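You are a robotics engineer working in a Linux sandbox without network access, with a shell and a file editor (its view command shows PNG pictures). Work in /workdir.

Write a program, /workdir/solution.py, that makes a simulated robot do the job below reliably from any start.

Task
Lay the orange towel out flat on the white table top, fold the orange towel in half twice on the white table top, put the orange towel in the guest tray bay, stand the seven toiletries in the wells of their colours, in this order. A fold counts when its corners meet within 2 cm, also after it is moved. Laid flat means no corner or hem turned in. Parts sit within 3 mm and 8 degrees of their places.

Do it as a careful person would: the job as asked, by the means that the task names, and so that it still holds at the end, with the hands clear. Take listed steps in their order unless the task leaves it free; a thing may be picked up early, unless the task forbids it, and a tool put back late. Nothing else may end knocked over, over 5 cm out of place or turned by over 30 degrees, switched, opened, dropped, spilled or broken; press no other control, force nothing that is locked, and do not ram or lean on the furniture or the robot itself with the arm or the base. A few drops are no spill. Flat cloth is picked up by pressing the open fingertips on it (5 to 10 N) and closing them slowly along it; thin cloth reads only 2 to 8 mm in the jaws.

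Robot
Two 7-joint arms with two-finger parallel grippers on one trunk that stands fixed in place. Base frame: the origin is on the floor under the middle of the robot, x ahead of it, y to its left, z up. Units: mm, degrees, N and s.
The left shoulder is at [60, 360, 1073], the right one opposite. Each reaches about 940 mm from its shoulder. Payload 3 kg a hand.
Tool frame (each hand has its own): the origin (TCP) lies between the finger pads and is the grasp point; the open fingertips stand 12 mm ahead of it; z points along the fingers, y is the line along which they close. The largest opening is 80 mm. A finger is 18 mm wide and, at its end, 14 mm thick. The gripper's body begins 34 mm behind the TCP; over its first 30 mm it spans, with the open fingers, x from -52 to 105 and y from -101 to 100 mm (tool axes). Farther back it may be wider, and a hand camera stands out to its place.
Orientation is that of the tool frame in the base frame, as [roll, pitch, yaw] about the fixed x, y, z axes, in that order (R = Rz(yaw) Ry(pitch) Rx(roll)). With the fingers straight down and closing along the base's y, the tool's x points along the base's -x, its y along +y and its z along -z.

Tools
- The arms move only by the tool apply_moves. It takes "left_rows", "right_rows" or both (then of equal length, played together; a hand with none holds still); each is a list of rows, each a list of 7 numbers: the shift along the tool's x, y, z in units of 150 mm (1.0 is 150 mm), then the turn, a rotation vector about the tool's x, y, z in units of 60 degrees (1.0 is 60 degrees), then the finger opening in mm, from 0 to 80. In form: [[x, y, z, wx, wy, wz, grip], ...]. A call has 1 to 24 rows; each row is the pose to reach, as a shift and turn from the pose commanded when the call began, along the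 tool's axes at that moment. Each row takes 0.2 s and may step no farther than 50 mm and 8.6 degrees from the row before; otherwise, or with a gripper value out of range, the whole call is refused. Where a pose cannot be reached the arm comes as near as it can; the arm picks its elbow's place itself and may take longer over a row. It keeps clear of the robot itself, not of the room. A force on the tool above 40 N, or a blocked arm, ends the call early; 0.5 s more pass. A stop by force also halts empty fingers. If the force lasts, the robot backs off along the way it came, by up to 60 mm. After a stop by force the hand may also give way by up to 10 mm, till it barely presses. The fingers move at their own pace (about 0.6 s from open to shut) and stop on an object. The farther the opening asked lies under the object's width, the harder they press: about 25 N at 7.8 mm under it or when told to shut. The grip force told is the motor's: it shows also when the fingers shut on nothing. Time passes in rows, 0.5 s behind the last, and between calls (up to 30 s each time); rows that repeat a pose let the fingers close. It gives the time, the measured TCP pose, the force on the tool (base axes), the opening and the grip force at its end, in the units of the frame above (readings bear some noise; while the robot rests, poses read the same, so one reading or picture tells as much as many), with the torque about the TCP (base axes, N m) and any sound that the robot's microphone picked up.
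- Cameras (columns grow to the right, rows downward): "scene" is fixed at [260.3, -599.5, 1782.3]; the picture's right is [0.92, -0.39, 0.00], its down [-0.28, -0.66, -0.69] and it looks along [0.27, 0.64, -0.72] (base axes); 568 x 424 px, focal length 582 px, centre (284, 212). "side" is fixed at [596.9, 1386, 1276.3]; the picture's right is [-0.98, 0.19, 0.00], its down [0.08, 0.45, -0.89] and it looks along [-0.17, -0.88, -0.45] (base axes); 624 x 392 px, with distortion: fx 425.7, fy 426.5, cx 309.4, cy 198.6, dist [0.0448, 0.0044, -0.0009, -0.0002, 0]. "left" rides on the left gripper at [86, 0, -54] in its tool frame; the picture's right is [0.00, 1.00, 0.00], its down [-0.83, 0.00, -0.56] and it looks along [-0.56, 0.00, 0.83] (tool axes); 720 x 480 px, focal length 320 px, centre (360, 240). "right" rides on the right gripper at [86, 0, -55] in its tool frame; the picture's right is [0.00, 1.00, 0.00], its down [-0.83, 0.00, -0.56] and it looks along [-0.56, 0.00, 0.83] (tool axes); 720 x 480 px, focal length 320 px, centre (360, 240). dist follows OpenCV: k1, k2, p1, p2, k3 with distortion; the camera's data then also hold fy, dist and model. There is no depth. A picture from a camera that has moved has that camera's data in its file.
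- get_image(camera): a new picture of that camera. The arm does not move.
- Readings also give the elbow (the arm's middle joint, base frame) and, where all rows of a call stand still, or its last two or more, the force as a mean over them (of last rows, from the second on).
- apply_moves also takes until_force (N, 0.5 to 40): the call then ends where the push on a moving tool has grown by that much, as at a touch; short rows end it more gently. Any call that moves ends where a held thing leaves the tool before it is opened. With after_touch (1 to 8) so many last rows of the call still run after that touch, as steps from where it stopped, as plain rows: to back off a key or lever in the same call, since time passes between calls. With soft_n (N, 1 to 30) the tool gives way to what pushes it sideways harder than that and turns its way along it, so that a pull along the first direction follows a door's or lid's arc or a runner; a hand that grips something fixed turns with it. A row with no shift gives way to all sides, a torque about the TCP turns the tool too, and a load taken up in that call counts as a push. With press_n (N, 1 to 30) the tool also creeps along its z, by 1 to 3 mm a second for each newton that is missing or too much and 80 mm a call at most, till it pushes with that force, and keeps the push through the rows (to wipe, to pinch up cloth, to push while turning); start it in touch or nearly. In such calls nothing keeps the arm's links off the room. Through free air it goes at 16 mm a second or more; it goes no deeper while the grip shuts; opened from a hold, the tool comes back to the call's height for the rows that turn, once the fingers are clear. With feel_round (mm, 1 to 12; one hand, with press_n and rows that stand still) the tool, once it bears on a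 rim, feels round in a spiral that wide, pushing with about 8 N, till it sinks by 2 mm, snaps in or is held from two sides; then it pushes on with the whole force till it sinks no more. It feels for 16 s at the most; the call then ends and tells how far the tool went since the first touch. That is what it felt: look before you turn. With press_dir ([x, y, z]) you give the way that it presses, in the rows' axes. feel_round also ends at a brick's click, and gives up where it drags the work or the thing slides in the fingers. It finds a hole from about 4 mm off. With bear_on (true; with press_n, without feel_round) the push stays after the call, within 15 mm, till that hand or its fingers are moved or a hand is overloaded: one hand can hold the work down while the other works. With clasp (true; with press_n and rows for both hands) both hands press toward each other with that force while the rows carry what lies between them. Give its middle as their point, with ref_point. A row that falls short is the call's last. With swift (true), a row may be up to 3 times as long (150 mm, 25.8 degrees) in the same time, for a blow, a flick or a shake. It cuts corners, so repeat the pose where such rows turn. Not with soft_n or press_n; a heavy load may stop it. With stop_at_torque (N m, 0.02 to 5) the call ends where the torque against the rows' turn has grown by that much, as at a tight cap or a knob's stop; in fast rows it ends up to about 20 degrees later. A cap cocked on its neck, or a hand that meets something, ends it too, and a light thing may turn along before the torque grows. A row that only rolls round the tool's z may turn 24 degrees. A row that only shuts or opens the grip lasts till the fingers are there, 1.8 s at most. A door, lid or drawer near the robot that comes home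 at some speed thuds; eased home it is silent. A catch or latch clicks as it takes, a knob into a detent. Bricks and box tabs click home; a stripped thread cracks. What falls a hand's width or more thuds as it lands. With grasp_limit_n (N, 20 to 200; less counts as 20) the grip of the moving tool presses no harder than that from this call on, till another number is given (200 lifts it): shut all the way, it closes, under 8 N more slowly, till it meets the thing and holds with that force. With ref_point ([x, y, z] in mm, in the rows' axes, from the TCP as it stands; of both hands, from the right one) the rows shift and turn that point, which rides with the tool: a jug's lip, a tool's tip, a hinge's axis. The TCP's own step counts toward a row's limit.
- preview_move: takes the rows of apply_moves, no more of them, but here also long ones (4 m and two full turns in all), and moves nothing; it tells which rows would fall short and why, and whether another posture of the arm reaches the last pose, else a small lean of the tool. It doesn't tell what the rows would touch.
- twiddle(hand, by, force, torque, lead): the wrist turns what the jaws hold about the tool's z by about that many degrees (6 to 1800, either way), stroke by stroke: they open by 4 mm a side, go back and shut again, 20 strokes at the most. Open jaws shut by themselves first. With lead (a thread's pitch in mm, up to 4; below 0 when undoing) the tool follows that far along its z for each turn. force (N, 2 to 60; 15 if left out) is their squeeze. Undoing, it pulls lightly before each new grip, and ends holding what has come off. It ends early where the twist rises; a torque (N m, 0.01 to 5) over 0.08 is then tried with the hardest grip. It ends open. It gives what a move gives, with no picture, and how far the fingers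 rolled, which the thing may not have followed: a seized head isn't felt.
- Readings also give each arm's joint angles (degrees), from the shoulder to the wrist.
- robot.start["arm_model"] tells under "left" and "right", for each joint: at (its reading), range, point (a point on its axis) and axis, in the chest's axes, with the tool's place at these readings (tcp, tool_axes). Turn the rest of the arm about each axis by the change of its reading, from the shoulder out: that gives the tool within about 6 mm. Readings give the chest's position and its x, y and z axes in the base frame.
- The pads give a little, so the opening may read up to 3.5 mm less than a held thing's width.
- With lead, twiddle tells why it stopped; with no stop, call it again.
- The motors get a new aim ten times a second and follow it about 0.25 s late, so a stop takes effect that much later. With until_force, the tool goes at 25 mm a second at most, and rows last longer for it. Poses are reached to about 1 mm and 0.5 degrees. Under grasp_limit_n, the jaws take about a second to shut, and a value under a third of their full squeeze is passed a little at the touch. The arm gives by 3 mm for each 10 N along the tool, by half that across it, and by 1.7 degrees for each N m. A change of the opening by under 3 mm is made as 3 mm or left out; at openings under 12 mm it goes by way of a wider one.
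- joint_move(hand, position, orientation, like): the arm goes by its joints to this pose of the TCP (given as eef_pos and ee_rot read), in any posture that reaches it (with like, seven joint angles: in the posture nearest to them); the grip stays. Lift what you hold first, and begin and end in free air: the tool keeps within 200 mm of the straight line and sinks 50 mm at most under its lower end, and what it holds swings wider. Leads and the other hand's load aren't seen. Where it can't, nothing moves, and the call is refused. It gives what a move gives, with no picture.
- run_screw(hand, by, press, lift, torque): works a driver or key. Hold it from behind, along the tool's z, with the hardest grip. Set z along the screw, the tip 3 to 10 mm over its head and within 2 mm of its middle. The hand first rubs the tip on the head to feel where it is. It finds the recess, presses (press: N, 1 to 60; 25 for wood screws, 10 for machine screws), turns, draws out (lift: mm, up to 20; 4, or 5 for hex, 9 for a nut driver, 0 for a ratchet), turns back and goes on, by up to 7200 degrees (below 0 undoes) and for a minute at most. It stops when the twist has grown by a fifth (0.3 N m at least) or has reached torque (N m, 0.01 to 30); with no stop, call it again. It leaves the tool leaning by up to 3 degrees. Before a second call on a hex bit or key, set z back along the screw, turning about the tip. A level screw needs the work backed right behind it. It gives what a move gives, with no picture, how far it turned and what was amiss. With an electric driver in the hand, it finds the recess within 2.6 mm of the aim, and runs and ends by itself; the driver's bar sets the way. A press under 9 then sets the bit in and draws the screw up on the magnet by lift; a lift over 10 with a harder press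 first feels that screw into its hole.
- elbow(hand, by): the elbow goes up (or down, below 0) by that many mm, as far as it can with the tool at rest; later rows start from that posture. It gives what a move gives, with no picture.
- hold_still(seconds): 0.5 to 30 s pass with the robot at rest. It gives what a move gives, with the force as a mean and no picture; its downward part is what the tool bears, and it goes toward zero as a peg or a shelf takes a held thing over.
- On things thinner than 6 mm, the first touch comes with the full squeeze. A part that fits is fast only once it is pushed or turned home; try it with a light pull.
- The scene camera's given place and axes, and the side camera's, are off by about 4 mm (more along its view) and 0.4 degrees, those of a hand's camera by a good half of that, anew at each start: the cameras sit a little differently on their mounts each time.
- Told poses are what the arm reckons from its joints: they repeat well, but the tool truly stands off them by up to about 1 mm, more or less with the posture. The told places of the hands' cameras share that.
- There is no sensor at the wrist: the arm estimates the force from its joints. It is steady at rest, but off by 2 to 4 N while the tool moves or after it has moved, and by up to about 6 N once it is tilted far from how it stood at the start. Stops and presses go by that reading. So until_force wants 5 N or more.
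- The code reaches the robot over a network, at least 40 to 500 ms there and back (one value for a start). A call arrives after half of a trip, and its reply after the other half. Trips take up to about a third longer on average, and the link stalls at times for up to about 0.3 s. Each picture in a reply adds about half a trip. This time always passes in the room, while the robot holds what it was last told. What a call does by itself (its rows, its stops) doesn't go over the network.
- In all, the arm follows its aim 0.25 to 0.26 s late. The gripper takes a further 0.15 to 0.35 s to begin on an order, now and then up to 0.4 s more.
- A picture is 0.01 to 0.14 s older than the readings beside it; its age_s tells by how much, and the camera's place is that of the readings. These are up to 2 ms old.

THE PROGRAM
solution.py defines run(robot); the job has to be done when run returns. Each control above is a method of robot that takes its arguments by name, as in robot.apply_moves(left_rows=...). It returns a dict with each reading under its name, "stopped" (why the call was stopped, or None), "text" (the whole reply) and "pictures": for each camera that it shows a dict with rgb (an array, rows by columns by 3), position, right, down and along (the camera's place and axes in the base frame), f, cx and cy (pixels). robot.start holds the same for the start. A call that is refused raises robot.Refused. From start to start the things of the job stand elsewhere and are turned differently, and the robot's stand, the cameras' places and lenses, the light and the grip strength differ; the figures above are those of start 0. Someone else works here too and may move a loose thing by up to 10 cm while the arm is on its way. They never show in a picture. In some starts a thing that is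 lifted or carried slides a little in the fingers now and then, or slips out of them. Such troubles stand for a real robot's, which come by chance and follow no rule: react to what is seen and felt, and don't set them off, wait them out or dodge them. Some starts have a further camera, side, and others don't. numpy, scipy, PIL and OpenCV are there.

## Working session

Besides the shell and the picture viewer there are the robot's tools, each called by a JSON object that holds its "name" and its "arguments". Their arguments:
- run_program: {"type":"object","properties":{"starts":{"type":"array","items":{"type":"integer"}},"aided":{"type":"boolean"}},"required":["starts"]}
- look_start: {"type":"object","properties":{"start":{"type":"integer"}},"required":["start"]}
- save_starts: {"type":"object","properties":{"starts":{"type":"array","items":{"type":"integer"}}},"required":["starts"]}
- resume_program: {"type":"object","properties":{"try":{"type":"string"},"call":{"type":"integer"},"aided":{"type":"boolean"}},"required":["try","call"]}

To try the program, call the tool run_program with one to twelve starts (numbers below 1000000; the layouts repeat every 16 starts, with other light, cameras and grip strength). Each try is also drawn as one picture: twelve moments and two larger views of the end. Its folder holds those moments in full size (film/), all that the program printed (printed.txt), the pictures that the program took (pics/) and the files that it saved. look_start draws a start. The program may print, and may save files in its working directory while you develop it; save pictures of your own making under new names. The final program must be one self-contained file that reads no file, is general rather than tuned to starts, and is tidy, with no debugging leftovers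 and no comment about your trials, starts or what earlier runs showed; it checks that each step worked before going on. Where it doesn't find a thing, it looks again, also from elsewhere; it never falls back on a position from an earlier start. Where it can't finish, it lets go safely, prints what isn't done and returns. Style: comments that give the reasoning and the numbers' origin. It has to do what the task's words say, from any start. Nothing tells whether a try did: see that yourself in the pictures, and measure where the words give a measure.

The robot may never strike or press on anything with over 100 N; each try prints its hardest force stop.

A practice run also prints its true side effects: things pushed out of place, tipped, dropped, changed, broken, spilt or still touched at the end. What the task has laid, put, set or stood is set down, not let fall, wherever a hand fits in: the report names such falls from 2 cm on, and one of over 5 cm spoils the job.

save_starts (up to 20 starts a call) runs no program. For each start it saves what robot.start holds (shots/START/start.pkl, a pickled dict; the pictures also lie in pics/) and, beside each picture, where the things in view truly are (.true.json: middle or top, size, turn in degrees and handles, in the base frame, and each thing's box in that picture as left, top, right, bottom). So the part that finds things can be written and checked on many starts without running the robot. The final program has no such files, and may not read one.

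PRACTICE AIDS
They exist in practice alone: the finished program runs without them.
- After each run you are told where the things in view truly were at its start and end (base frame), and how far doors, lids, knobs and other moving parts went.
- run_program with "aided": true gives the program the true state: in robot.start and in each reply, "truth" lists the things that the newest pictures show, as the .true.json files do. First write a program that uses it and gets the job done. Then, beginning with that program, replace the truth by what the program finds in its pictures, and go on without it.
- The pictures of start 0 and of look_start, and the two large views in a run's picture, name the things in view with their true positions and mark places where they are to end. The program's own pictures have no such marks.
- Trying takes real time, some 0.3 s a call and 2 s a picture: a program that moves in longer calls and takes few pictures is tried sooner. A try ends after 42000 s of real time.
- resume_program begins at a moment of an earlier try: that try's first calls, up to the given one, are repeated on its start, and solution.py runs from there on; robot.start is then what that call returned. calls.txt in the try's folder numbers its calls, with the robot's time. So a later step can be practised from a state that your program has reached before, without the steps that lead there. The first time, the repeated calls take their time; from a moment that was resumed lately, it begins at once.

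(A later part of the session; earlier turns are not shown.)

```bash
cd /workdir && cat p/b_see.py
```

```text
# ---------------------------------------------------------------- pictures

# Hue range and least saturation of each colour, after balancing on the white table.
COLOURS = {'red': (-12, 8, .5), 'towel': (10, 29, .3), 'bamboo': (30, 50, .25), 'yellow': (41, 62, .66),
           'green': (110, 160, .35), 'pale blue': (185, 225, .13), 'blue': (212, 240, .5),
           'purple': (255, 295, .3), 'pink': (312, 347, .25)}


# The straight edges of a wide open finger's pad, in the tool frame, as fitted to hand camera pictures.
PAD_EDGES = (((6.5, 41.5, 12), (6.5, 51.3, 12)), ((6.5, 51.3, 12), (6.5, 51.3, -4.5)),
             ((6.5, 49.3, -4.5), (-9.8, 49.3, -4.5)), ((-9.8, 49.3, -4.5), (-9.8, 42, -4.5)))
PAD_SPAN = 50.


def in_camera(points):
    """Points of the tool frame along the camera's right, down and view."""
    c, s = heading(CAMERA_TILT)
    return (points - CAMERA) @ np.array([[0, 1, 0], [-c, 0, -s], [-s, 0, c]]).T


def box_corners(box):
    return np.array(list(itertools.product(*box)), float)


def finger_boxes(opening):
    """Tip and shank of both fingers as (x, y, z) ranges in the tool frame."""
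    half = opening / 2
    return [((-width, width), sorted((side * (half + inner), side * (half + outer))), along)
            for side in (-1, 1) for width, inner, outer, along in ((10, 0, 15, (-10, 12)), (12, 4, 27, (-34, -6)))]


class Picture:
    """A hand camera's picture, white-balanced, with the camera's geometry."""

    def __init__(self, shot, opening=80, mount=(0, 0, 0, 0)):
        told = np.array([shot['right'], shot['down'], shot['along']], float)
        self.position = shot['position'] + np.array(mount[:3]) @ told
        self.turn = Rotation.from_euler('z', mount[3] / PAD_SPAN).as_matrix() @ told
        self.focal, self.centre = shot['f'], np.array([shot['cx'], shot['cy']]) - .5
        rgb = shot['rgb'].astype(np.float32)
        # The brighter half of the nearly grey pixels is table top.
        some = rgb[::4, ::4].reshape(-1, 3)
        grey = some[some.min(1) >= min(.75, np.percentile(some.min(1) / (some.max(1) + 1), 90)) * (some.max(1) + 1)]
        self.rgb = rgb / np.median(grey[grey.max(1) >= np.median(grey.max(1))], 0)
        self.hue, self.saturation, self.value = cv2.split(
            cv2.cvtColor(cv2.GaussianBlur(self.rgb, (0, 0), .7), cv2.COLOR_RGB2HSV))
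        # The hand's own fingers hide a part; the margin is for the camera's uncertain mount.
        self.clear = np.ones(rgb.shape[:2], np.float32)
        for box in finger_boxes(opening):
            self.cover(self.clear, shot['position'] + in_camera(box_corners(box)) @ told, 5)

    def mount(self):
        """How the camera truly sits: its shift along its own axes, and its roll as a rise over PAD_SPAN.

        The mount is off by some millimetres, more than a well's play. The black pads of the wide open
        fingers are in every picture at a known place, so their outline tells the error.
        """
        share = np.linspace(.2, .8, 6)[:, None]
        edges = [in_camera((a + share * (b - a)) * [1, side, 1]) for side in (-1, 1) for a, b in np.array(PAD_EDGES)]
        light = np.log(self.rgb.mean(2) + .03)

        def score(p, image, width):
            roll = Rotation.from_euler('z', p[3] / PAD_SPAN).as_matrix()
            d = (np.array(edges) - p[:3]) @ roll.T
            uv = self.centre + self.focal * d[..., :2] / d[..., 2:]
            out = (uv[:, -1] - uv[:, 0])[:, None, ::-1] * [1, -1] * np.repeat([-1, 1], len(PAD_EDGES))[:, None, None]
            out *= width / np.linalg.norm(out, axis=-1, keepdims=True)
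            inside, outside = (ndimage.map_coordinates(image, (uv + k * out).T[::-1], order=1) for k in (-1, 1))
            return np.mean(np.tanh((outside - inside) / 1.5))

        coarse, fine = (cv2.GaussianBlur(light, (0, 0), blur) for blur in (2.5, 1.))
        shifts = np.arange(-6, 7, 1.5)
        p = max(itertools.product(shifts, shifts, (-6, -3, 0, 3, 6), [0]), key=lambda q: score(np.array(q), coarse, 3))
        p = climb(lambda q: score(q, coarse, 3), np.array(p), 1.)[0]
        return climb(lambda q: score(q, fine, 1), p, .4)[0]

    def project(self, points):
        d = (np.asarray(points, float) - self.position) @ self.turn.T
        return self.centre + self.focal * d[..., :2] / np.maximum(d[..., 2:], 1e-3)

    def cover(self, image, points, margin):
        """Sets the outline of a convex body, and a margin in pixels round it, to zero."""
        hull = cv2.convexHull(np.clip(self.project(points), -5000, 5000).round().astype(np.int32))
        cv2.fillConvexPoly(image, hull, 0)
        cv2.polylines(image, [hull], True, 0, 2 * margin + 1)

    def colour(self, name):
        low, high, saturation = COLOURS[name]
        inside = ((self.hue - low) % 360 < high - low) & (self.saturation > saturation) & (self.value > .12)
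        return inside.astype(np.float32)

    def sample(self, image, points):
        """The image's values at a two-dimensional array of points in space; zero outside the picture."""
        uv = self.project(points).astype(np.float32)
        if len(uv) > 30000:     # OpenCV takes no longer arrays
            return np.concatenate([self.sample(image, part) for part in np.array_split(points, 2)])
        return cv2.remap(image, uv[..., 0], uv[..., 1], cv2.INTER_LINEAR)


def grid(xs, ys, z):
    x, y = np.meshgrid(xs, ys, indexing='ij')
    return np.stack([x, y, np.full(x.shape, float(z))], -1)


def largest(mask):
    labels, count = ndimage.label(mask)
    return labels == 1 + np.argmax(np.bincount(labels.ravel())[1:]) if count else mask


def ring(radius, count=16):
    return radius * heading(np.arange(count) * 360 / count).T


def raised(xy, z):
    return np.concatenate([xy, np.broadcast_to(z, xy.shape[:-1])[..., None]], -1)


def climb(score, start, step):
    """The nearest maximum of a function of a few lengths."""
    simplex = np.vstack([start, start + step * np.eye(len(start))])
    best = optimize.minimize(lambda p: -score(p), start, method='Nelder-Mead',
                             options=dict(initial_simplex=simplex, xatol=.05, fatol=1e-4))
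    return best.x, -best.fun


# ---------------------------------------------------------------- table and tray

def table_edge(pictures, axis, start, sign, across):
    """The first straight, long drop in whiteness met going from `start` along an axis; None if unseen."""
    along = start + sign * np.arange(0, 900., 2)
    points = grid(along, np.arange(*across, 4.), TABLE)
    points = points if axis == 0 else points[..., [1, 0, 2]]
    drops = []
    for picture in pictures:
        white = picture.sample(picture.rgb.min(2), points)
        seen = picture.sample(picture.clear, points) > .99
        drops.append(np.ma.masked_array(1 - white[3:] / (white[:-3] + .01), ~(seen[3:] & seen[:-3])))
    drops = np.ma.concatenate(drops, axis=1)
    drop = np.where(drops.count(1) > 20, np.ma.median(drops, axis=1).filled(0), 0)
    found = np.nonzero((drop > .15) & (drop == ndimage.maximum_filter1d(drop, 7)))[0]
    return along[found[0]] + 3 * sign if len(found) else None


class Tray:
    """The tray's place. Its u axis runs along the row of wells, and v from the wells to the bay.

    Sizes as measured on the tray: 330 x 290 outside, 26 high, floors 6 thick; the bay is 314 x 210;
    the wells share the bay's length evenly, and each has a 30 x 17 colour patch beside it.
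    """
    HALF = np.array([165., 145.])
    RIM, FLOOR = TABLE + 26, TABLE + 6
    BAY, BAY_HALF = np.array([0., 32.]), np.array([157., 105.])
    ROW = (np.arange(7) - 3) * 314 / 7
    WELL, PATCH, PATCH_HALF = -118.6, -86.5, np.array([15., 8.5])

    def __init__(self, centre, angle, order=None):
        self.centre, self.angle, self.order = np.array(centre, float), angle, order

    def point(self, uv):
        u = heading(self.angle)
        return self.centre + np.asarray(uv, float) @ np.array([u, normal(u)])

    def local(self, xy):
        u = heading(self.angle)
        return (np.asarray(xy, float) - self.centre) @ np.array([u, normal(u)]).T

    def outline(self):
        return self.point(box_corners(zip(-self.HALF, self.HALF)))

    def well(self, name):
        return self.point([self.ROW[self.order.index(name)], self.WELL])

    def patch(self, index, scale=1.):
        """Points that fill the colour patch of a well."""
        inside = grid(np.linspace(-1, 1, 5), np.linspace(-1, 1, 4), 0)[..., :2] * self.PATCH_HALF * scale
        return raised(self.point(inside + [self.ROW[index], self.PATCH]), self.RIM)

    @classmethod
    def find(cls, picture):
        """From a picture that shows most of the tray: its outline, then the side that has the patches."""
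        points = grid(np.arange(150, 1100., 2), picture.position[1] + np.arange(-700, 700., 2), cls.RIM)
        labels, count = ndimage.label(ndimage.binary_opening(picture.sample(picture.colour('bamboo'), points) > .5))
        masks = [(picture.saturation < .15).astype(np.float32) if name == 'white' else picture.colour(name)
                 for name in BOTTLES]
        for label in range(1, count + 1):
            blob = points[labels == label][:, :2].astype(np.float32)
            if len(blob) * 4 < 50000:
                continue
            centre, size, angle = cv2.minAreaRect(blob)
            if np.abs(np.sort(size) - np.sort(2 * cls.HALF)).max() > 45:
                continue
            for quarter, shift in itertools.product(range(4), (0, -8, 8)):
                tray = cls(centre, wrap(angle + 90 * quarter))
                tray.centre = tray.point([0, shift])
                match = np.array([[picture.sample(mask, tray.patch(i, .6)).mean() for mask in masks] for i in range(7)])
                wells, names = optimize.linear_sum_assignment(-match)
                if np.sum(match[wells, names] > .5) >= 6:
                    tray.order = [list(BOTTLES)[i] for i in names]
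                    return tray.refined(picture, 14)
        return None

    def refined(self, picture, reach=6, focus=None, ignore=1.):
        """The tray shifted and turned so that the rims of its wells and patches lie on the picture's edges.

        With a focus (a well's name) what lies near that well counts most. The result's `match` is
        about 0.5 to 0.85 for a true fit, and under 0.3 if the tray isn't there.
        """
        spots, across = [], []
        for u, name in zip(self.ROW, self.order):
            spots.append([u, self.WELL] + ring(BOTTLES[name].radius + 1, 20))
            across.append(ring(1, 20))
            for side in ring(1, 4).round():
                spots.append([u, self.PATCH] + (side + np.linspace(-.7, .7, 5)[:, None] * normal(side)) * self.PATCH_HALF)
                across.append(np.tile(side, (5, 1)))
        spots, across = np.vstack(spots), np.vstack(across)
        pivot = np.array([self.ROW[self.order.index(focus)] if focus else 0, self.WELL])
        weight = np.exp(-(spots[:, 0] - pivot[0]) ** 2 / (2 * 50 ** 2)) if focus else 1
        pixel = norm(picture.position - raised(self.point(pivot), self.RIM)) / picture.focal
        image, clear = np.log(picture.rgb + .05), picture.clear * ignore

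        def moved(p):       # p: shift of the pivot along u and v, and of a point 135 along the row across it
            tray = Tray(self.centre, self.angle + np.degrees(p[2] / 135), self.order)
            tray.centre += self.point(pivot + p[:2]) - tray.point(pivot)
            return tray

        def score(p, blurred, width):
            points = raised(moved(p).point(spots + np.array([-width, width])[:, None, None] * across), self.RIM)
            seen = picture.sample(clear, points).min(0) * weight
            contrast = np.linalg.norm(np.diff(picture.sample(blurred, points), axis=0)[0], axis=-1)
            return np.sum(seen * np.tanh(contrast / .6)) / max(seen.sum(), 25 if focus else 80)

        coarse, fine = (cv2.GaussianBlur(image, (0, 0), blur) for blur in (1.5 / pixel, max(.8, .6 / pixel)))
        shifts = np.arange(-reach, reach + 1, 2.)
        p = max(itertools.product(shifts, shifts, [0.]), key=lambda q: score(np.array(q), coarse, 2.5))
        p, match = climb(lambda q: score(q, coarse, 2.5), np.array(p), 2.)
        tray = moved(climb(lambda q: score(q, fine, max(1.2 * pixel, .8)), p, .7)[0])
        tray.match = match
        return tray


# ---------------------------------------------------------------- bottles

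UP = np.array([0, 0, 1.])


class Bottle:
    """A toiletry: a cylinder with a narrower cap. Sizes as measured in pictures."""

    def __init__(self, name, diameter, height, cap):
        self.name, self.radius, self.height, self.cap = name, diameter / 2, height, cap / 2
        self.shoulder = height - (15 if cap < diameter - 4 else 0)

    def body(self, xy, floor=TABLE):
        """Points all over the surface of the bottle standing at xy."""
        levels = [(self.radius, z) for z in np.linspace(0, self.shoulder + 2, 7)]
        levels += [(radius, self.height + 3) for radius in (self.cap, self.cap / 3)]
        return np.vstack([raised(xy + ring(radius, 12), floor + z) for radius, z in levels])

    def outline(self, eye, feet, axis, grown):
        """Points of the silhouette seen from the eye, for each of the feet, grown by some millimetres.

        The part that a label may cover is left out. Of each end, half the rim bounds the silhouette:
        the far half if the end's face is in view, else the near half.
        """
        to_eye = eye - feet
        level = np.sum(to_eye * axis, -1, keepdims=True)
        near = to_eye - level * axis
        near /= np.linalg.norm(near, axis=-1, keepdims=True) + 1e-9
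        side = np.cross(axis, near)
        ends = []
        for radius, along, sign in ((self.radius, .5, -1), (self.cap, self.height - .5, 1)):
            half = np.where((level - along) * sign > 0, -near, near)
            ends.append([feet + (along + sign * grown / 2) * axis + (radius + grown) * (c * half + s * side)
                         for c, s in heading(np.linspace(-75, 75, 7)).T])
        sides = [feet + along * axis + sign * (self.radius + grown) * side
                 for along in (3, 8, self.shoulder - 8, self.shoulder - 3) for sign in (-1, 1)]
        return np.stack(ends[0] + sides + ends[1], 1)

    def contrast(self, picture, mask, feet, axis, width, grown=0.):
        """How well the mask ends at each point of the silhouette, from 0 to 1."""
        inside, outside = (picture.sample(mask, self.outline(picture.position, feet, axis, grown + d))
                           for d in (-width, width))
        return inside - outside

    def cap_contrast(self, picture, light, plain, feet, width, grown):
        """White on white shows by the cap's lit top: an even, colourless disc, brighter than all round it."""
        circles = np.vstack([ring(self.cap + grown + d) for d in (-self.cap / 2, -width, width)])
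        points = feet[:, None] + raised(circles, self.height)
        core, inner, outer = np.split(picture.sample(light, points), 3, axis=1)
        even = np.exp(-(np.hstack([core, inner]).std(1) / .12) ** 2)
        return np.tanh((inner - outer) / .1).mean(1) * even * picture.sample(plain, points[:, :32]).mean(1) ** 3

    def find(self, picture, places, floor=TABLE, ignore=1.):
        """The best of the places (x, y) for this bottle standing upright, refined, and a score up to 1."""
        clear, feet = picture.clear * ignore, raised(places, floor)
        if self.name == 'white':
            light = cv2.GaussianBlur(np.log(picture.rgb.mean(2) + .02), (0, 0), .8)
            mask = clear * (picture.saturation < .15)
        else:
            mask = cv2.GaussianBlur(picture.colour(self.name) * clear, (0, 0), 1.)
        top = picture.sample(mask, feet[:, None] + np.outer([.85, .95], self.height * UP)).mean(1)
        if top.max() < .5:
            return places[0], 0.

        def score(at, width, grown=0.):
            if self.name == 'white':
                return self.cap_contrast(picture, light, mask, at, max(width / 1.3, 1.8), grown)
            return self.contrast(picture, mask, at, UP, width, grown).mean(1)

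        feet = feet[top >= .5]
        xy, match = climb(lambda p: score(raised(p[None], floor), 3.)[0], feet[np.argmax(score(feet, 3.)), :2], 1.5)
        # The mask is a little larger or smaller than the bottle; unless that is fitted too, it pulls to one side.
        if self.name != 'white':
            mask = cv2.GaussianBlur(mask, (0, 0), picture.focal / norm(picture.position - raised(xy, floor)))
        p, _ = climb(lambda p: score(raised(p[None, :2], floor), 1., p[2])[0] - .01 * p[2] ** 2, np.append(xy, 0), .7)
        return p[:2], match

    def held_foot(self, picture, grasp, z):
        """Where the foot of the bottle is that hangs from the point `grasp`, if at height z; and a score."""
        chroma = cv2.GaussianBlur(picture.rgb, (0, 0), 1.) + .01
        chroma /= chroma.sum(2, keepdims=True)
        below = raised(grasp[:2], z)
        own = picture.sample(chroma, self.outline(picture.position, below[None] + 3 * UP, UP, -5)[:, 1:6])[0]
        mask = np.exp(-np.sum((chroma - np.median(own, 0)) ** 2, 2) / .08 ** 2).astype(np.float32)
        mask = cv2.GaussianBlur(mask, (0, 0), 2.)

        def score(p, width):        # the first eleven points of the outline are the foot's
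            foot = below + [p[0], p[1], 0]
            return self.contrast(picture, mask, foot[None], unit(grasp - foot), width, p[2])[0, :11].mean() - .01 * p[2] ** 2

        shifts = np.arange(-14, 15, 2.)
        p = max(itertools.product(shifts, shifts, [0.]), key=lambda q: score(q, 2.5))
        p, match = climb(lambda q: score(q, 2.), np.array(p), 1.)
        return below[:2] + climb(lambda q: score(q, .7), p, .5)[0][:2], match


BOTTLES = {bottle.name: bottle for bottle in (
    Bottle('red', 34, 48, 32), Bottle('blue', 32, 71, 23), Bottle('pink', 32, 71, 23), Bottle('white', 28, 74, 20),
    Bottle('yellow', 28, 81, 19), Bottle('green', 28, 81, 19), Bottle('purple', 25, 86, 17))}
```

```bash
cd /workdir && cat p/c_room.py p/e_bottles.py p/t_dev.py p/t_bottles.py
```

```text
# ---------------------------------------------------------------- the room

# The hand behind its fingers as boxes in the tool frame: body, the box on its back, camera, wrist.
HAND_BOXES = [((-32, 32), (-102, 102), (-105, -34)), ((-53, -30), (-40, 40), (-100, -34)),
              ((30, 120), (-24, 24), (-100, -40)), ((-55, 55), (-55, 55), (-270, -100))]
WALL_FITTINGS = 75.     # how far the rail and the hand towel on it stand out from the wall


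class Room:
    """What is known of the table, the tray and the bottles, kept up to date from the pictures."""

    def __init__(self, arms):
        self.arms = arms
        self.loose = {}         # name -> (x, y) of the bottles that stand on the table
        self.seated = set()     # names of the bottles that are in their wells
        self.tray = self.near = self.far = self.left = self.right = None
        self.bare_wall = np.array([])       # values of y at which nothing hangs on the wall

    def survey(self):
        """Finds the tray, the table's edges and the bottles."""
        arms, pictures = self.arms, []
        for x, y, height in ((420, 280, 480), (480, 200, 520), (400, 480, 520)):
            arms.move({hand: [arms.viewpoint((x, y * SIDE[hand]), height, 12)] * 2 for hand in HANDS})
            pictures += [arms.picture(hand) for hand in HANDS]
            self.tray = next(filter(None, map(Tray.find, pictures)), None)
            if self.tray is None:
                continue
            # The search for each edge starts on the table, just outside the tray.
            low, high = self.tray.outline().min(0), self.tray.outline().max(0)
            self.near = table_edge(pictures, 0, self.tray.centre[0], -1, (high[1] + 30, high[1] + 600))
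            self.left = table_edge(pictures, 1, high[1] + 50, 1, (low[0], high[0] + 200))
            self.right = table_edge(pictures, 1, low[1] - 25, -1, (low[0], high[0] + 200))
            if None not in (self.near, self.left, self.right):
                break
        else:
            raise Trouble('the tray or the edges of the table were not found')
        pictures += self.scan()
        self.far = table_edge(pictures, 0, high[0] + 50, 1, (self.right + 30, self.left - 30))
        if self.far is None:
            raise Trouble('the far edge of the table was not found')
        # The hand towel hangs down to about the bottles' caps; where it isn't seen to be absent, it counts as there.
        ys = np.arange(self.right - 100, self.left + 100, 10.)
        strip = grid(ys, TABLE + np.arange(100, 160., 10), self.far - WALL_FITTINGS + 10)[..., [2, 0, 1]]
        seen = sum(p.sample(p.clear, strip).sum(1) for p in pictures)
        blue = sum(p.sample(p.clear * p.colour('pale blue'), strip).sum(1) for p in pictures)
        self.bare_wall = ys[ndimage.binary_erosion((seen > 1.5) & (blue < .25 * seen), iterations=3)]

    def scan(self, wanted=tuple(BOTTLES)):
        """Looks along the table, and from more places while a wanted bottle is missing. Returns the pictures."""
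        arms, pictures, scores = self.arms, [], {}
        x = min(self.near + 215, 560)
        views = [(x, self.right + along, 330, 35) for along in (170, 390, 610)]
        views += [(x - 60, self.right + along, 420, 12) for along in (500, 200, 850)]
        views += [(x + 50, self.right + along, 300, 30) for along in (800, 500, 280, 80)]
        for count, (x, y, height, pitch) in enumerate(views):
            if count >= 3 and all(name in scores or name in self.seated for name in wanted):
                break
            pictures.append(arms.look('right' if y < 60 else 'left', (x, y), height, pitch))
            for name, (xy, score) in self.sightings(pictures[-1]).items():
                if score > scores.get(name, 0):
                    self.loose[name], scores[name] = xy, score
        self.loose = {name: self.loose[name] for name in scores}
        return pictures

    def places(self):
        """Where a bottle could stand on the table."""
        far = self.far or self.near + 700
        places = grid(np.arange(self.near + 10, far - 10, 3.), np.arange(self.right + 10, self.left - 10, 3.), 0)
        places = places[..., :2].reshape(-1, 2)
        return places[np.any(np.abs(self.tray.local(places)) > Tray.HALF + 5, axis=1)]

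    def sightings(self, picture, without=None):
        """Name -> (place, score) of the bottles that the picture clearly shows standing on the table."""
        places, found = self.places(), {}
        ignore = np.ones_like(picture.clear)
        for index in range(7):
            picture.cover(ignore, self.tray.patch(index, 1.2).reshape(-1, 3), 1)
        for name in self.seated:
            picture.cover(ignore, BOTTLES[name].body(self.tray.well(name), Tray.FLOOR), 2)
        for name in BOTTLES.keys() - self.seated - {without}:
            xy, score = BOTTLES[name].find(picture, places, ignore=ignore)
            if score > (.72 if name == 'white' else .45):
                found[name] = xy, score
        return found

    def update(self, picture, without=None):
        """Takes over the bottles' places from a picture; returns the names of those it shows."""
        found = self.sightings(picture, without)
        self.loose.update({name: xy for name, (xy, _) in found.items()})
        return set(found)

    def obstacles(self, without=None):
        """Points on all the bottles but one."""
        bodies = [BOTTLES[name].body(xy) for name, xy in self.loose.items() if name != without]
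        bodies += [BOTTLES[name].body(self.tray.well(name), Tray.FLOOR) for name in self.seated]
        return np.vstack(bodies + [np.zeros((1, 3))])

    def clearance(self, pose, obstacles):
        """The least distance of the hand from the obstacles, the wall and, but for the fingers, table and tray."""
        turn, boxes = axes(pose), np.array(HAND_BOXES + finger_boxes(pose[6]), float)
        local = ((obstacles - pose[:3]) @ turn)[:, None]
        outside = np.maximum(boxes[..., 0] - local, local - boxes[..., 1])
        gap = np.min(np.linalg.norm(np.maximum(outside, 0), axis=-1) + np.minimum(outside.max(-1), 0))
        corners = np.vstack([box_corners(box) for box in boxes]) @ turn.T + pose[:3]
        x, y, z = corners.T
        bare = np.abs(y[:, None] - np.append(self.bare_wall, np.inf)).min(1) < 6
        fitted = (z > TABLE + 280) | (z > TABLE + 75) & ~bare
        over_tray = np.all(np.abs(self.tray.local(corners[:, :2])) < Tray.HALF + 25, axis=1)
        height = (z - np.where(over_tray, Tray.RIM, TABLE))[:8 * len(HAND_BOXES)]
        return min(gap, np.min(self.far - 8 - x - fitted * (WALL_FITTINGS - 8)), height.min())


# ---------------------------------------------------------------- standing the bottles in their wells

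def lifted(pose, by, grip=None):
    pose = pose + by * np.eye(7)[2]
    pose[6] = pose[6] if grip is None else grip
    return pose


class Stocker:
    """Stands the toiletries in their wells."""

    def __init__(self, room):
        self.room, self.arms = room, room.arms

    @staticmethod
    def hold_height(bottle):
        """The pads take the body just under its shoulder; the pot so high that they clear the tray's rim."""
        return max(bottle.shoulder - 6 if bottle.shoulder < bottle.height else 0, 39)

    def best_pose(self, hand, point, pitch, opening, obstacles, margin):
        """(cost, pose) of the best turn about the upright for a hand pitched about its closing line."""
        best = np.inf, None
        for yaw in 10 * np.round(middle_yaw(hand, point) / 10) + np.arange(-150, 151, 10.):
            pose = np.array([*point, yaw, *(pitch * heading(yaw)), opening])
            if not (in_reach(hand, pose) and in_reach(hand, lifted(pose, 70))):
                continue
            room = min(self.room.clearance(lifted(pose, by), obstacles) for by in (0, 30))
            # Prefer room to spare, and the camera on the robot's side, where it sees best.
            cost = 3 * max(margin - room, 0) + abs(wrap(yaw)) / 30
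            if room > 2 and cost < best[0]:
                best = cost, pose
        return best

    def plan(self, name):
        """(cost, hand, pose that takes the bottle, pose that stands it in its well), or None."""
        room, bottle = self.room, BOTTLES[name]
        obstacles, height, best = room.obstacles(without=name), self.hold_height(bottle), None
        for pitch in (0, 12, -15, 22, -25, 30, -35, -45, -55):
            for hand in HANDS:
                cost = abs(pitch) / 2
                if best and best[0] < cost:
                    return best
                take = self.best_pose(hand, raised(room.loose[name], TABLE + height), pitch,
                                      2 * bottle.radius + 20, obstacles, 15)
                if take[1] is None:
                    continue
                put = self.best_pose(hand, raised(room.tray.well(name), Tray.FLOOR + height), pitch,
                                     2 * bottle.radius + 10, obstacles, 8)
                cost += take[0] + put[0] + abs(take[1][1] - SHOULDER[hand][1]) / 100
                if put[1] is not None and (best is None or cost < best[0]):
                    best = cost, hand, take[1], put[1]
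        return best

    def travel(self, hand, pose, z=TRAVEL):
        """Up, across and down to a pose, drawing back from the wall while the hand turns."""
        arms, start = self.arms, self.arms.pose[hand]
        arms.make_room(hand, pose)
        way = [lifted(p, max(z - p[2], 0), pose[6]) for p in (start, start, pose, pose)]
        way[0][6] = start[6]
        for p in way[1:3]:
            p[0] = min(p[0], self.room.far - 230)
        arms.go(hand, *way, pose, pose)

    def take(self, name):
        """Grasps the bottle. Returns the hand and the pose that stands it in its well."""
        arms, room, bottle = self.arms, self.room, BOTTLES[name]
        for _ in range(4):
            plan = self.plan(name)
            if plan is None:
                raise Trouble(f'no clear way to grasp the {name} bottle')
            _, hand, take, put = plan
            self.travel(hand, lifted(take, max(bottle.height, 70) + 45 + TABLE - take[2], 80))
            if name not in room.update(arms.picture(hand)):
                raise Trouble(f'the {name} bottle is not where it was')
            moved = norm(room.loose[name] - take[:2])
            take[:2] = room.loose[name]
            if moved < 12 and room.clearance(take, room.obstacles(without=name)) > 1:
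                break
        else:
            raise Trouble(f'the {name} bottle keeps moving')
        above = arms.pose[hand][2] - take[2]
        arms.go(hand, lifted(take, above), lifted(take, above), lifted(take, 25), lifted(take, 6), take, step=25)
        arms.go(hand, dict(grip=0))
        if abs(arms.gap(hand) - 2 * bottle.radius + 1.5) > 4:
            arms.go(hand, take, lifted(take, above), step=25)
            raise Trouble(f'the fingers missed the {name} bottle')
        del room.loose[name]
        return hand, put

    def insert(self, hand, name, put):
        """Lowers the held bottle into its well, feeling for it if the foot meets the rim."""
        arms, depth = self.arms, Tray.RIM - Tray.FLOOR
        put = lifted(put, 0, 0)
        self.travel(hand, lifted(put, depth + 12), put[2] + 105)
        tray = self.room.tray.refined(arms.picture(hand))
        log('tray', tray.match, tray.well(name) - self.room.tray.well(name))
        put[:2] = tray.well(name)
        arms.go(hand, lifted(put, depth + 6), lifted(put, depth + 6))
        arms.go(hand, lifted(put, -4), step=8, until_force=6)
        short = arms.measured(hand)[2] - put[2]
        log('short', short)
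        if short > 5:
            down = [float(v) for v in axes(arms.pose[hand]).T @ -UP]
            arms.go(hand, {}, {}, press_n=8, press_dir=down, feel_round=5)
            short = arms.measured(hand)[2] - put[2]
            log('felt', short, arms.measured(hand)[:2] - put[:2], arms.reply['text'][:300])
        if short > 5:
            raise Trouble(f'the {name} bottle did not go into its well')
        here = arms.pose[hand].copy()
        arms.go(hand, lifted(here, 1), lifted(here, 1, 2 * BOTTLES[name].radius + 10))
        arms.go(hand, dict(), lifted(arms.pose[hand], 30), lifted(arms.pose[hand], 90), step=30)
        self.room.seated.add(name)

    def run(self):
        for name in BOTTLES:
            hand, put = self.take(name)
            self.insert(hand, name, put)


# ---- development only
import time, traceback
np.set_printoptions(precision=1, suppress=True, linewidth=250)
LOG = open('log.txt', 'w')
def log(*a): print(*[round(x, 2) if isinstance(x, float) else x for x in a], file=LOG, flush=True)
class Spy:
    def __init__(s, robot): s.r = robot; s.n = 0; s.truth = {t['name']: t for t in robot.start.get('truth', [])}; s.Refused = robot.Refused; s.start = robot.start
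    def __getattr__(s, name):
        def call(**k):
            t = time.time(); r = getattr(s.r, name)(**k); s.n += 1
            hs = [h for h in HANDS if h + '_rows' in k or k.get('hand') == h]
            o = [f'[{s.n}] {name[:5]} {time.time() - t:.0f}s t={r.get("time")}', {a: b for a, b in k.items() if 'rows' not in a and 'dir' not in a} or '']
            for h in hs: o += [h[0].upper(), np.array(r[h + '_eef_pos']), np.array(r[h + '_ee_rot']).round(), 'F', np.array(r[h + '_ft_force']), 'gap', r[h + '_finger_gap'], np.round(r[h + '_joint angles']).astype(int)]
            log(*o, (r.get('stopped') or '').split(';')[0][11:])
            for t in r.get('truth', []):
                old = s.truth.get(t['name']); s.truth[t['name']] = t
                if t['name'] == 'orange towel':
                    if old is None or old['own_corners'] != t['own_corners']: log('     TRUTH', np.array(t['own_corners']).astype(int).tolist(), t['lies_open'], t['top_z'])
                elif old and 'centre' in t and 'towel' not in t['name'] and 'pyjama' not in t['name'] and norm(np.subtract(old['centre'], t['centre'])) > 1.5: log('     TRUTH', t['name'], t['centre'], t.get('tilt'))
            return r
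        return call
def report(room):
    T = room.arms.robot.truth
    log('edges', room.near, room.far, room.right, room.left, 'tray', room.tray.centre, room.tray.angle, 'bare', room.bare_wall[[0, -1]] if len(room.bare_wall) else None, room.bare_wall[np.nonzero(np.diff(room.bare_wall) > 11)[0][:, None] + [0, 1]])
    for n, xy in room.loose.items():
        t = [v for k, v in T.items() if k.startswith(n) and 'table' not in k]
        log('   ', n, xy, xy - t[0]['centre'][:2] if t else '')
def run(robot):
    arms = Arms(Spy(robot)); room = Room(arms)
    try:
        room.survey(); report(room)
        Stocker(room).run()
        arms.look('right', room.tray.point([0, -118]), 330)
    except Exception as e:
        log(traceback.format_exc()); print('FAIL', repr(e))
```

View /workdir/start0/pics/000_scene.png

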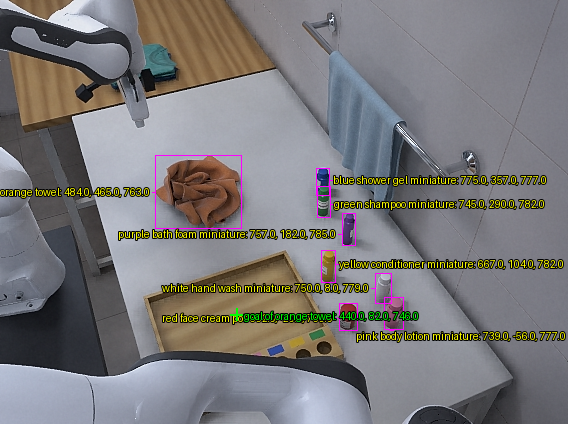

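```bash
cd /workdir && ls runs | tail -30; cat runs/025_start*/log.txt | cut -c1-220 | head -120; cat dev.py mont.py tv6.py
```

```text
009_start5
010_start5
011_start5
012_start5
013_start5
014_start5
015_start5
016_start5
017_start5
018_start5
019_start5
020_start5
021_start5
022_start5
023_start5
024_start16
024_start17
024_start18
024_start19
024_start20
024_start21
024_start22
024_start23
024_start24
024_start25
024_start26
024_start27
025_start32
025_start37
025_start38
[1] hold_ 1s t=1.2 {'seconds': 0.5} 
[2] apply 2s t=3.5  L [ 478.5  280.2 1137.4] [ 180.  -22. -180.] F [ 1.8  0.8 -1. ] gap 80.0 [-16 -10  23 117   6  95   6] R [ 478.5 -280.1 1137.9] [-180.  -22.  180.] F [ 0.2  0.5 -0.4] gap 80.0 [ -4 -10  12 117   5  95
[3] get_i 1s t=None {'camera': 'left'} 
[4] get_i 1s t=None {'camera': 'right'} 
[5] apply 2s t=6.2  L [ 538.5  200.8 1177.5] [ 180.  -22. -180.] F [ 1.8  2.6 -1.9] gap 80.0 [-11   4  28  95   4 102  18] R [ 538.2 -199.9 1177.7] [-180.  -22.  180.] F [-0.7  0.8 -0.8] gap 80.0 [  0   4  17  95   5 102
[6] get_i 1s t=None {'camera': 'left'} 
[7] get_i 1s t=None {'camera': 'right'} 
[8] apply 2s t=9.6  L [ 458.   480.1 1177.3] [ 180.  -22. -180.] F [ 1.8  2.  -2.6] gap 80.0 [-28 -12  12 114  -4  99 -16] R [ 458.1 -480.8 1178.2] [-180.  -22.  180.] F [-0.7  1.5 -0.7] gap 80.0 [-14 -12   0 113  -5 100
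[9] get_i 1s t=None {'camera': 'left'} 
[10] get_i 1s t=None {'camera': 'right'} 
[11] apply 3s t=13.8  R [ 535.9  -89.6 1017.4] [-180.    1. -180.] F [ 1.5 -0.5  0.3] gap 80.0 [  6   3  24 124  -2  53  31] 
[12] get_i 1s t=None {'camera': 'right'} 
[13] apply 4s t=19.3  R [ 340.5 -679.5 1019.9] [180.   0. 180.] F [-0.7  0.5  0.1] gap 80.0 [-25 -19 -24 146  -9  52 -42] 
[14] apply 3s t=22.0  L [ 535.9  129.9 1016.4] [-180.    0.  180.] F [-1.9  2.  -1.5] gap 80.0 [-10   0  35 127   0  52  26] 
[15] get_i 1s t=None {'camera': 'left'} 
[16] apply 2s t=25.0  L [ 535.8  350.8 1016.9] [ 180.    1. -180.] F [ 1.   0.5 -2. ] gap 80.0 [-19  -9  20 137   4  51  -2] 
[17] get_i 1s t=None {'camera': 'left'} 
edges 234.68 891.9 -259.75 937.76 tray [439.7  49.5] 0.09 bare [-329.8  750.2] [[110.2 460.2]]
    red [651.5 -24.4] [-0.5 -4.4]
    green [744.3 291.4] [-0.7  1.4]
    purple [759.8 181.6] [ 2.8 -0.4]
    pink [741.5 -58.5] [ 2.5 -2.5]
    white [752.5   2. ] [ 2.5 -6. ]
    yellow [670.1 101.5] [ 3.1 -2.5]
    blue [778.3 356.4] [ 3.3 -0.6]
[18] apply 3s t=30.0  L [ 340.7  679.2 1019.6] [180.   0. 180.] F [ 0.3  1.9 -0.5] gap 80.0 [-40 -18  -9 146  -3  52 -46] 
[19] apply 4s t=35.2  R [652.1 -24.2 855.1] [-180.    0. -160.] F [ 0.9 -0.2 -0.8] gap 80.0 [ 19  39  12  96 -11  46  16] 
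[20] get_i 1s t=None {'camera': 'right'} 
[21] apply 3s t=38.9  R [651.  -20.5 779.1] [-180.    0. -160.] F [-0.3 -0.8 -0.1] gap 54.0 [ 20  47  11  94 -12  40  18] 
[22] apply 2s t=40.7  R [650.9 -21.4 779. ] [-180.    0. -160.] F [ 0.1 -0.8 -0.1] gap 32.8 [ 20  47  11  94 -12  40  17] 
[23] apply 6s t=44.6  R [305.6 -69.2 817.3] [-180.   -0. -180.] F [ 0.1 -0.7  0.4] gap 32.8 [ 25   8  22 159 -11  14  58] 
     TRUTH red face cream pot [307.0, -69.0, 801.0] 0
[24] get_i 1s t=None {'camera': 'right'} 
tray 0.33 [-2.7  1.7]
[25] apply 2s t=46.1  R [302.5 -67.6 811.1] [-180.   -0. -180.] F [ 0.4 -0.6  1. ] gap 32.8 [ 26   9  21 159 -14  14  60] 
     TRUTH red face cream pot [304.0, -67.0, 795.0] 0
[26] apply 3s t=48.2 {'until_force': 6} R [302.7 -68.2 787.1] [-180.    0. -180.] F [-0.4 -0.4 -0.8] gap 32.8 [ 31  14  14 157 -21  10  66] stopped in row 4 (right hand): the force on the tool changed by as much as was a
     TRUTH red face cream pot [304.0, -68.0, 771.0] 0
short 2.1
[27] apply 2s t=49.8  R [302.3 -68.1 787.7] [-180.   -0. -180.] F [-1.1 -0.9 -0.9] gap 43.6 [ 31  14  15 157 -21  10  66] 
[28] apply 1s t=51.3  R [302.5 -67.7 878.2] [-180.   -0. -180.] F [-1.1 -0.1 -1. ] gap 43.6 [ 24  -6  28 160   7  26  46] 
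Traceback (most recent call last):
  File "solution.py", line 796, in run
    Stocker(room).run()
    ~~~~~~~~~~~~~~~~~^^
  File "solution.py", line 761, in run
    hand, put = self.take(name)
                ~~~~~~~~~^^^^^^
  File "solution.py", line 715, in take
    raise Trouble(f'no clear way to grasp the {name} bottle')
<run_path>.Trouble: no clear way to grasp the blue bottle

[1] hold_ 1s t=1.1 {'seconds': 0.5} 
[2] apply 1s t=2.6  L [ 478.5  280.  1137.5] [ 180.  -22. -180.] F [-1.  -0.6 -1.1] gap 80.0 [  6  -9   3 117   4  95   9] R [ 478.3 -280.1 1138.1] [ 180.  -22. -180.] F [-1.2  0.3  1.8] gap 80.0 [  6 -10   3 117   4  94
[3] get_i 1s t=None {'camera': 'left'} 
[4] get_i 1s t=None {'camera': 'right'} 
[5] apply 2s t=5.4  R [ 536.8 -388.7 1017.7] [ 180.    1. -180.] F [-1.3 -0.1  0.1] gap 80.0 [  0  -8  -4 137   0  51  -3] 
[6] get_i 1s t=None {'camera': 'right'} 
[7] apply 3s t=10.1  L [ 341.   679.5 1019.8] [ 180.    0. -180.] F [-0.8 -1.1 -0.3] gap 80.0 [-15 -21 -33 145 -14  53 -38] 
     TRUTH folded pyjama top [490.0, 797.0, 750.0] 0
[8] apply 2s t=12.1  R [ 536.8 -168.5 1017.6] [ 180.    1. -180.] F [ 0.5 -1.2  0.3] gap 80.0 [ 11  -3  11 130   0  52  22] 
     TRUTH folded pyjama top [487.0, 793.0, 771.0] 0
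     TRUTH folded pyjama top [490.0, 797.0, 750.0] 0
[9] get_i 1s t=None {'camera': 'right'} 
     TRUTH folded pyjama top [487.0, 793.0, 771.0] 0
     TRUTH folded pyjama top [490.0, 797.0, 750.0] 0
[10] apply 2s t=15.1  R [ 537.7   51.3 1017.7] [ 180.    1. -180.] F [ 0.7 -1.2  0.3] gap 80.0 [ 24  17  19 105  -7  58  45] 
     TRUTH folded pyjama top [487.0, 793.0, 771.0] 0
     TRUTH folded pyjama top [490.0, 797.0, 750.0] 0
[11] get_i 1s t=None {'camera': 'right'} 
     TRUTH folded pyjama top [487.0, 793.0, 771.0] 0
     TRUTH folded pyjama top [490.0, 797.0, 750.0] 0
edges 236.33 891.35 -558.59 636.44 tray [ 439.3 -249.6] 0.0 bare [-578.6  461.4] [[-188.6  161.4]]
    red [ 819.1 -257.2] [ 1.1 -0.2]
    green [ 754.2 -341.2] [ 1.2 -3.2]
    pink [ 702.7 -226.4] [ 0.7 -2.4]
    yellow [ 805.3 -105.6] [ 2.3 -1.6]
    purple [ 775.  -182.8] [ 2.  -0.8]
    blue [733.   40.3] [1.  0.3]
    white [595.4 -59.1] [-0.6 -0.1]
Traceback (most recent call last):
  File "solution.py", line 796, in run
    Stocker(room).run()
    ~~~~~~~~~~~~~~~~~^^
  File "solution.py", line 761, in run
    hand, put = self.take(name)
                ~~~~~~~~~^^^^^^
  File "solution.py", line 715, in take
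    raise Trouble(f'no clear way to grasp the {name} bottle')
<run_path>.Trouble: no clear way to grasp the red bottle

[1] hold_ 1s t=1.1 {'seconds': 0.5} 
[2] apply 2s t=3.2  L [ 479.1  280.1 1137.7] [-180.  -22. -180.] F [ 0.4 -0.3 -2.8] gap 79.9 [ 18 -10  -8 117   2  94  10] R [ 478.2 -279.7 1138.3] [-180.  -22.  180.] F [ 0.3 -1.5  1.5] gap 79.9 [  3 -10   6 117   4  94
[3] get_i 1s t=None {'camera': 'left'} 
[4] get_i 1s t=None {'camera': 'right'} 
[5] apply 2s t=6.6  R [ 637.8 -490.2 1017. ] [ 180.    1. -180.] F [-0.4 -0.1 -1. ] gap 79.9 [ -8  10  -5 114   1  55 -14] 
[6] get_i 1s t=None {'camera': 'right'} 
[7] apply 2s t=9.6  R [ 638.  -269.3 1017. ] [-180.    1. -180.] F [-0.3 -1.9  0.2] gap 79.9 [  5   9   4 116  -1  55  10] 
[8] get_i 1s t=None {'camera': 'right'} 
[9] apply 3s t=14.3  L [ 341.1  680.1 1020.3] [-180.    0.  180.] F [ 0.5 -0.8 -0.7] gap 79.9 [ -3 -24 -45 145 -21  55 -33] 
     TRUTH folded pyjama top [590.0, 698.0, 750.0] 0
[10] apply 2s t=16.2  R [ 637.4  -49.2 1017. ] [-180.    1. -180.] F [-1.  -0.6  0.3] gap 79.9 [19 21 11 98 -5 60 31] 
     TRUTH folded pyjama top [587.0, 693.0, 771.0] 0
     TRUTH folded pyjama top [590.0, 698.0, 750.0] 0
[11] get_i 1s t=None {'camera': 'right'} 
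     TRUTH folded pyjama top [587.0, 693.0, 771.0] 0
     TRUTH folded pyjama top [590.0, 698.0, 750.0] 0
edges 336.49 991.64 -659.43 537.9 tray [ 539.5 -350.3] 0.06 bare [-679.4  360.6] [[-289.4   60.6]
 [ 140.6  340.6]]
    yellow [ 827.8 -353.4] [ 1.8 -2.4]
    red [ 831.1 -424.4] [ 0.1 -1.4]
    pink [ 746.1 -365.5] [1.1 0.5]
    green [ 930.9 -424.3] [ 1.9 -3.3]
    purple [ 738.9 -485.9] [ 0.9 -1.9]
    blue [ 820.2 -217.4] [0.2 1.6]
    white [ 704.6 -132.9] [-1.4  1.1]
[12] apply 4s t=21.6  R [ 830.7 -424.7  853.9] [ 180.   30. -110.] F [ 0.2 -1.5 -0.3] gap 79.9 [-25  56  22  71  15  51 -92] 
     TRUTH folded pyjama top [587.0, 693.0, 771.0] 0
     TRUTH folded pyjama top [590.0, 698.0, 750.0] 0
[13] get_i 1s t=None {'camera': 'right'} 
import json,cv2,numpy as np,pickle,glob,os
def load(f):
    d=json.load(open(f[:-4]+'.json')); d={k:(np.array(v) if isinstance(v,list) else v) for k,v in d.items()}
    d['rgb']=cv2.imread(f)[:,:,::-1].copy(); return d
def things(s):
    T={}
    for f in glob.glob(f'shots/{s}/pics/*.true.json'):
        for t in json.load(open(f))['things']: T[t['name']]=t
    return T
def proj(p,X):
    d=np.asarray(X,float)-p['position']; z=d@p['along']
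    return np.stack([p['cx']+p['f']*(d@p['right'])/z,p['cy']+p['f']*(d@p['down'])/z],-1)
def ortho(p,x0,x1,y0,y1,z=743,s=1.):
    X,Y=np.meshgrid(np.arange(x0,x1,s),np.arange(y0,y1,s),indexing='ij')
    uv=proj(p,np.stack([X,Y,np.full(X.shape,z)],-1)).astype(np.float32)-.5
    return cv2.remap(p['rgb'],uv[...,0],uv[...,1],cv2.INTER_CUBIC)
import sys,cv2,numpy as np,glob,os
# usage: mont.py out cols width files...
out,cols,w=sys.argv[1],int(sys.argv[2]),int(sys.argv[3])
fs=[]
for a in sys.argv[4:]: fs+=sorted(glob.glob(a))
ims=[]
for f in fs:
    im=cv2.imread(f); h=int(round(im.shape[0]*w/im.shape[1])); im=cv2.resize(im,(w,h),interpolation=cv2.INTER_AREA if w<im.shape[1] else cv2.INTER_CUBIC)
    p=f.split('/'); lab=(p[1][:3]+'s'+p[1].split('start')[-1]+' ' if p[0]=='runs' else '')+os.path.basename(f)[:-4]
    cv2.putText(im,lab,(3,14),0,0.5,(0,0,0),3); cv2.putText(im,lab,(3,14),0,0.5,(0,255,255),1); ims.append(im)
rows=[]
for i in range(0,len(ims),cols):
    r=ims[i:i+cols]; H=max(x.shape[0] for x in r)
    r=[np.pad(x,((0,H-x.shape[0]),(0,0),(0,0))) for x in r]+[np.zeros((H,w,3),np.uint8)]*(cols-len(r))
    rows.append(np.hstack(r))
cv2.imwrite(out,np.vstack(rows),[cv2.IMWRITE_JPEG_QUALITY,90]); print(len(fs),np.vstack(rows).shape)
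import sys,time,pickle
from dev import *
exec(open('p/a_arms.py').read()+open('p/b_see.py').read())
np.set_printoptions(precision=1,suppress=True,linewidth=200)
d='runs/025_start38/pics/'
m=Picture(load(d+'007_right.png')).mount()
places=grid(np.arange(700,960,3.),np.arange(-600,0,3.),0)[...,:2].reshape(-1,2)
for f,n,t in (('016','red',(831,-423)),('030','blue',(820,-219)),('042','pink',(745,-366))):
    xy,sc=BOTTLES[n].find(Picture(load(d+f+'_right.png'),80,m),places); print(n,xy-t,sc)
tr=Tray([540,-350],0,['red','white','purple','pink','blue','yellow','green'])
for f,n,g,z,t in (('021','red',(404.8,-468.9,817.2),778,(405,-468)),('035','blue',(584.5,-469,828.2),778,(583,-469)),('048','pink',(538.8,-470.3,828.1),778,(537,-470))):
    p=Picture(load(d+f+'_right.png'),32,m); xy,sc=BOTTLES[n].held_foot(p,np.array(g),z)
    ig=np.ones_like(p.clear); p.cover(ig,BOTTLES[n].body(xy,z),3)
    t2=tr.refined(p,6,n,ig); print(n,xy-t,sc,t2.well(n)-tr.well(n),t2.match, tr.refined(p,6,n,ig).angle, Tray([540+20,-350+30],0,tr.order).refined(p,6,n,ig).match)
```

```bash
cd /workdir && grep -h -i -o ".\{0,200\}short.\{0,300\}" runs/*/printed.txt runs/*/log.txt 2>/dev/null | grep -v "^short" | head -5; echo ---; grep -v pyjama runs/025_start38/log.txt | cut -c1-200 | sed -n 20,75p; cat runs/025_start38/calls.txt | head -20
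```

```text
---
    white [ 704.6 -132.9] [-1.4  1.1]
[12] apply 4s t=21.6  R [ 830.7 -424.7  853.9] [ 180.   30. -110.] F [ 0.2 -1.5 -0.3] gap 79.9 [-25  56  22  71  15  51 -92] 
[13] get_i 1s t=None {'camera': 'right'} 
[14] apply 2s t=24.6  R [ 831.1 -423.5  778.7] [-180.   30. -110.] F [ 0.8 -1.4  0. ] gap 54.0 [-24  65  21  67  14  48 -94] 
[15] apply 2s t=26.4  R [ 831.1 -423.5  778.8] [-180.   30. -110.] F [ 0.8 -1.4 -0.1] gap 32.8 [-24  65  21  67  14  48 -94] 
[16] apply 6s t=30.6  R [ 404.8 -468.9  817.2] [ 180.   30. -140.] F [-0.5 -0.7 -1.1] gap 32.8 [ -50    7   31  158   90   22 -147] 
     TRUTH red face cream pot [405.0, -468.0, 803.0] 0
[17] get_i 1s t=None {'camera': 'right'} 
tray 0.2 [-1.4 -1.1]
[18] apply 2s t=32.1  R [ 403.1 -470.1  810.9] [ 180.   30. -140.] F [ 0.2 -0.7 -1.3] gap 32.8 [ -51    8   31  158   91   22 -149] 
     TRUTH red face cream pot [403.0, -470.0, 797.0] 0
[19] apply 2s t=33.5 {'until_force': 6} R [ 403.6 -469.3  803.3] [ 180.   30. -140.] F [ 0.2 -0.4 -2.1] gap 32.8 [ -50   10   31  157   93   21 -151] stopped in row 3 (right hand): the force on the to
     TRUTH red face cream pot [404.0, -469.0, 790.0] 0
short 18.3
[20] apply 14s t=42.2 {'press_n': 8, 'feel_round': 5} R [ 402.2 -468.6  784.2] [-180.   30. -140.] F [ 0.8 -0.5 -1.7] gap 32.8 [ -49   15   29  155   98   19 -158] stopped in row 2 (right hand): it sa
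     TRUTH red face cream pot [403.0, -468.0, 771.0] 0
     TRUTH bamboo guest tray [538.0, -350.0, 753.0] 0
felt -0.8 [-1.4  1.5] time: 42.2
left_eef_pos: [341.7, 679.7, 1019.8]
left_ee_rot: [-180.0, 0.0, 179.9]
left_ft_force: [1.3, -0.5, -0.8]
left_mean force: [0.93, -0.93, -0.78]
left_torque: [0.09, 0.05, 0.06]
left_finger_gap: 79.9
left_gripper_force: 0.1
left_joint angles: [-1.6, -24.6, -45.8, 144.6, -21.4, 55.0, -32.2]
le
[21] apply 2s t=43.7  R [ 402.5 -468.9  785.2] [-180.   30. -140.] F [ 1.1 -0.8 -1.4] gap 43.9 [ -49   15   29  155   98   19 -158] 
[22] apply 1s t=45.2  R [ 402.3 -469.   874.3] [-180.   30. -140.] F [ 0.5 -1.8 -1.5] gap 43.9 [ -49   -9   29  164   77   30 -130] 
[23] apply 3s t=49.6  R [ 821.8 -214.1  855.2] [ 180.   -0. -180.] F [ 0.9 -1.3 -0.3] gap 79.9 [  4  58  12  61 -11  62  15] 
[24] get_i 1s t=None {'camera': 'right'} 
[25] apply 2s t=52.1  R [ 821.9 -218.6  789.8] [ 180.   -0. -180.] F [ 0.6 -0.4  0.4] gap 51.8 [  4  65  11  59 -11  58  15] 
[26] apply 2s t=53.6  R [ 821.8 -218.6  789.6] [ 180.   -0. -180.] F [ 0.9 -0.5  0.2] gap 31.7 [  4  65  11  59 -11  58  15] 
[27] apply 6s t=57.5  R [ 584.5 -469.   828.2] [ 180.   -0. -180.] F [-0.5 -1.3 -0.3] gap 31.7 [-19  22   6 130  -5  28  -8] 
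     TRUTH blue shower gel miniature [583.0, -469.0, 815.0] 0
[28] get_i 1s t=None {'camera': 'right'} 
tray 0.55 [-2.   0.2]
[29] apply 2s t=59.0  R [ 582.5 -468.8  822.3] [ 180.   -0. -180.] F [ 1.1 -0.9  0.8] gap 31.7 [-19  23   6 130  -5  28  -8] 
     TRUTH blue shower gel miniature [581.0, -469.0, 810.0] 0
[30] apply 3s t=61.1 {'until_force': 6} R [ 583.5 -467.5  795.5] [ 180.    0. -180.] F [ 3.2 -1.6  1.4] gap 31.7 [-19  27   7 129  -8  24  -6] stopped in row 4 (right hand): the force on the tool chan
     TRUTH blue shower gel miniature [582.0, -468.0, 783.0] 0
short -0.5
[31] apply 2s t=62.6  R [ 582.5 -468.6  796.5] [ 180.    0. -180.] F [ 0.4 -0.8  0. ] gap 41.8 [-20  26   7 130  -8  24  -7] 
[32] apply 1s t=64.1  R [ 583.  -468.7  886.1] [ 180.    0. -180.] F [ 1.1 -1.4 -0.9] gap 41.8 [-21  14   9 131  -4  35  -9] 
[33] apply 2s t=67.2  R [ 742.3 -361.1  856.3] [ 180.    0. -180.] F [-0.4 -1.  -0.6] gap 79.6 [-8 39 10 96 -8 46  5] 
[34] get_i 1s t=None {'camera': 'right'} 
[35] apply 2s t=69.8  R [ 746.6 -368.4  789.3] [180.   0. 180.] F [ 0.7 -0.9  0.9] gap 51.5 [-8 46  8 93 -9 41  5] 
[36] apply 2s t=71.5  R [ 746.7 -367.9  789.8] [180.   0. 180.] F [ 0.7 -0.7  0.8] gap 31.7 [-8 46  8 93 -9 41  5] 
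     TRUTH pink body lotion miniature [745.0, -368.0, 777.0] 0
[37] apply 4s t=75.0  R [ 538.8 -470.3  828.1] [180.   0. 180.] F [ 0.6 -1.6 -1. ] gap 31.7 [-19  17   6 139  -4  24 -10] 
     TRUTH pink body lotion miniature [537.0, -470.0, 815.0] 0
[38] get_i 1s t=None {'camera': 'right'} 
tray 0.44 [-2.1  0.2]
[39] apply 1s t=76.5  R [ 536.7 -469.8  822. ] [180.   0. 180.] F [ 1.  -0.6 -0.6] gap 31.7 [-21  18   7 139  -6  23  -9] 
     TRUTH pink body lotion miniature [535.0, -470.0, 809.0] 0
[40] apply 2s t=77.8 {'until_force': 6} R [ 537.1 -470.1  815.4] [180.   0. 180.] F [ 0.6 -0.5  0.3] gap 31.7 [-21  19   7 139  -6  22  -8] stopped in row 2 (right hand): the force on the tool changed
1 1.1 s hold_still
2 3.2 s apply_moves
3 3.4 s get_image
4 3.8 s get_image
5 6.6 s apply_moves
6 6.8 s get_image
7 9.6 s apply_moves
8 9.8 s get_image
9 14.3 s apply_moves
10 16.2 s apply_moves
11 16.3 s get_image
12 21.6 s apply_moves
13 21.8 s get_image
14 24.6 s apply_moves
15 26.4 s apply_moves
16 30.6 s apply_moves
17 30.8 s get_image
18 32.1 s apply_moves
19 33.5 s apply_moves
20 42.2 s apply_moves
```

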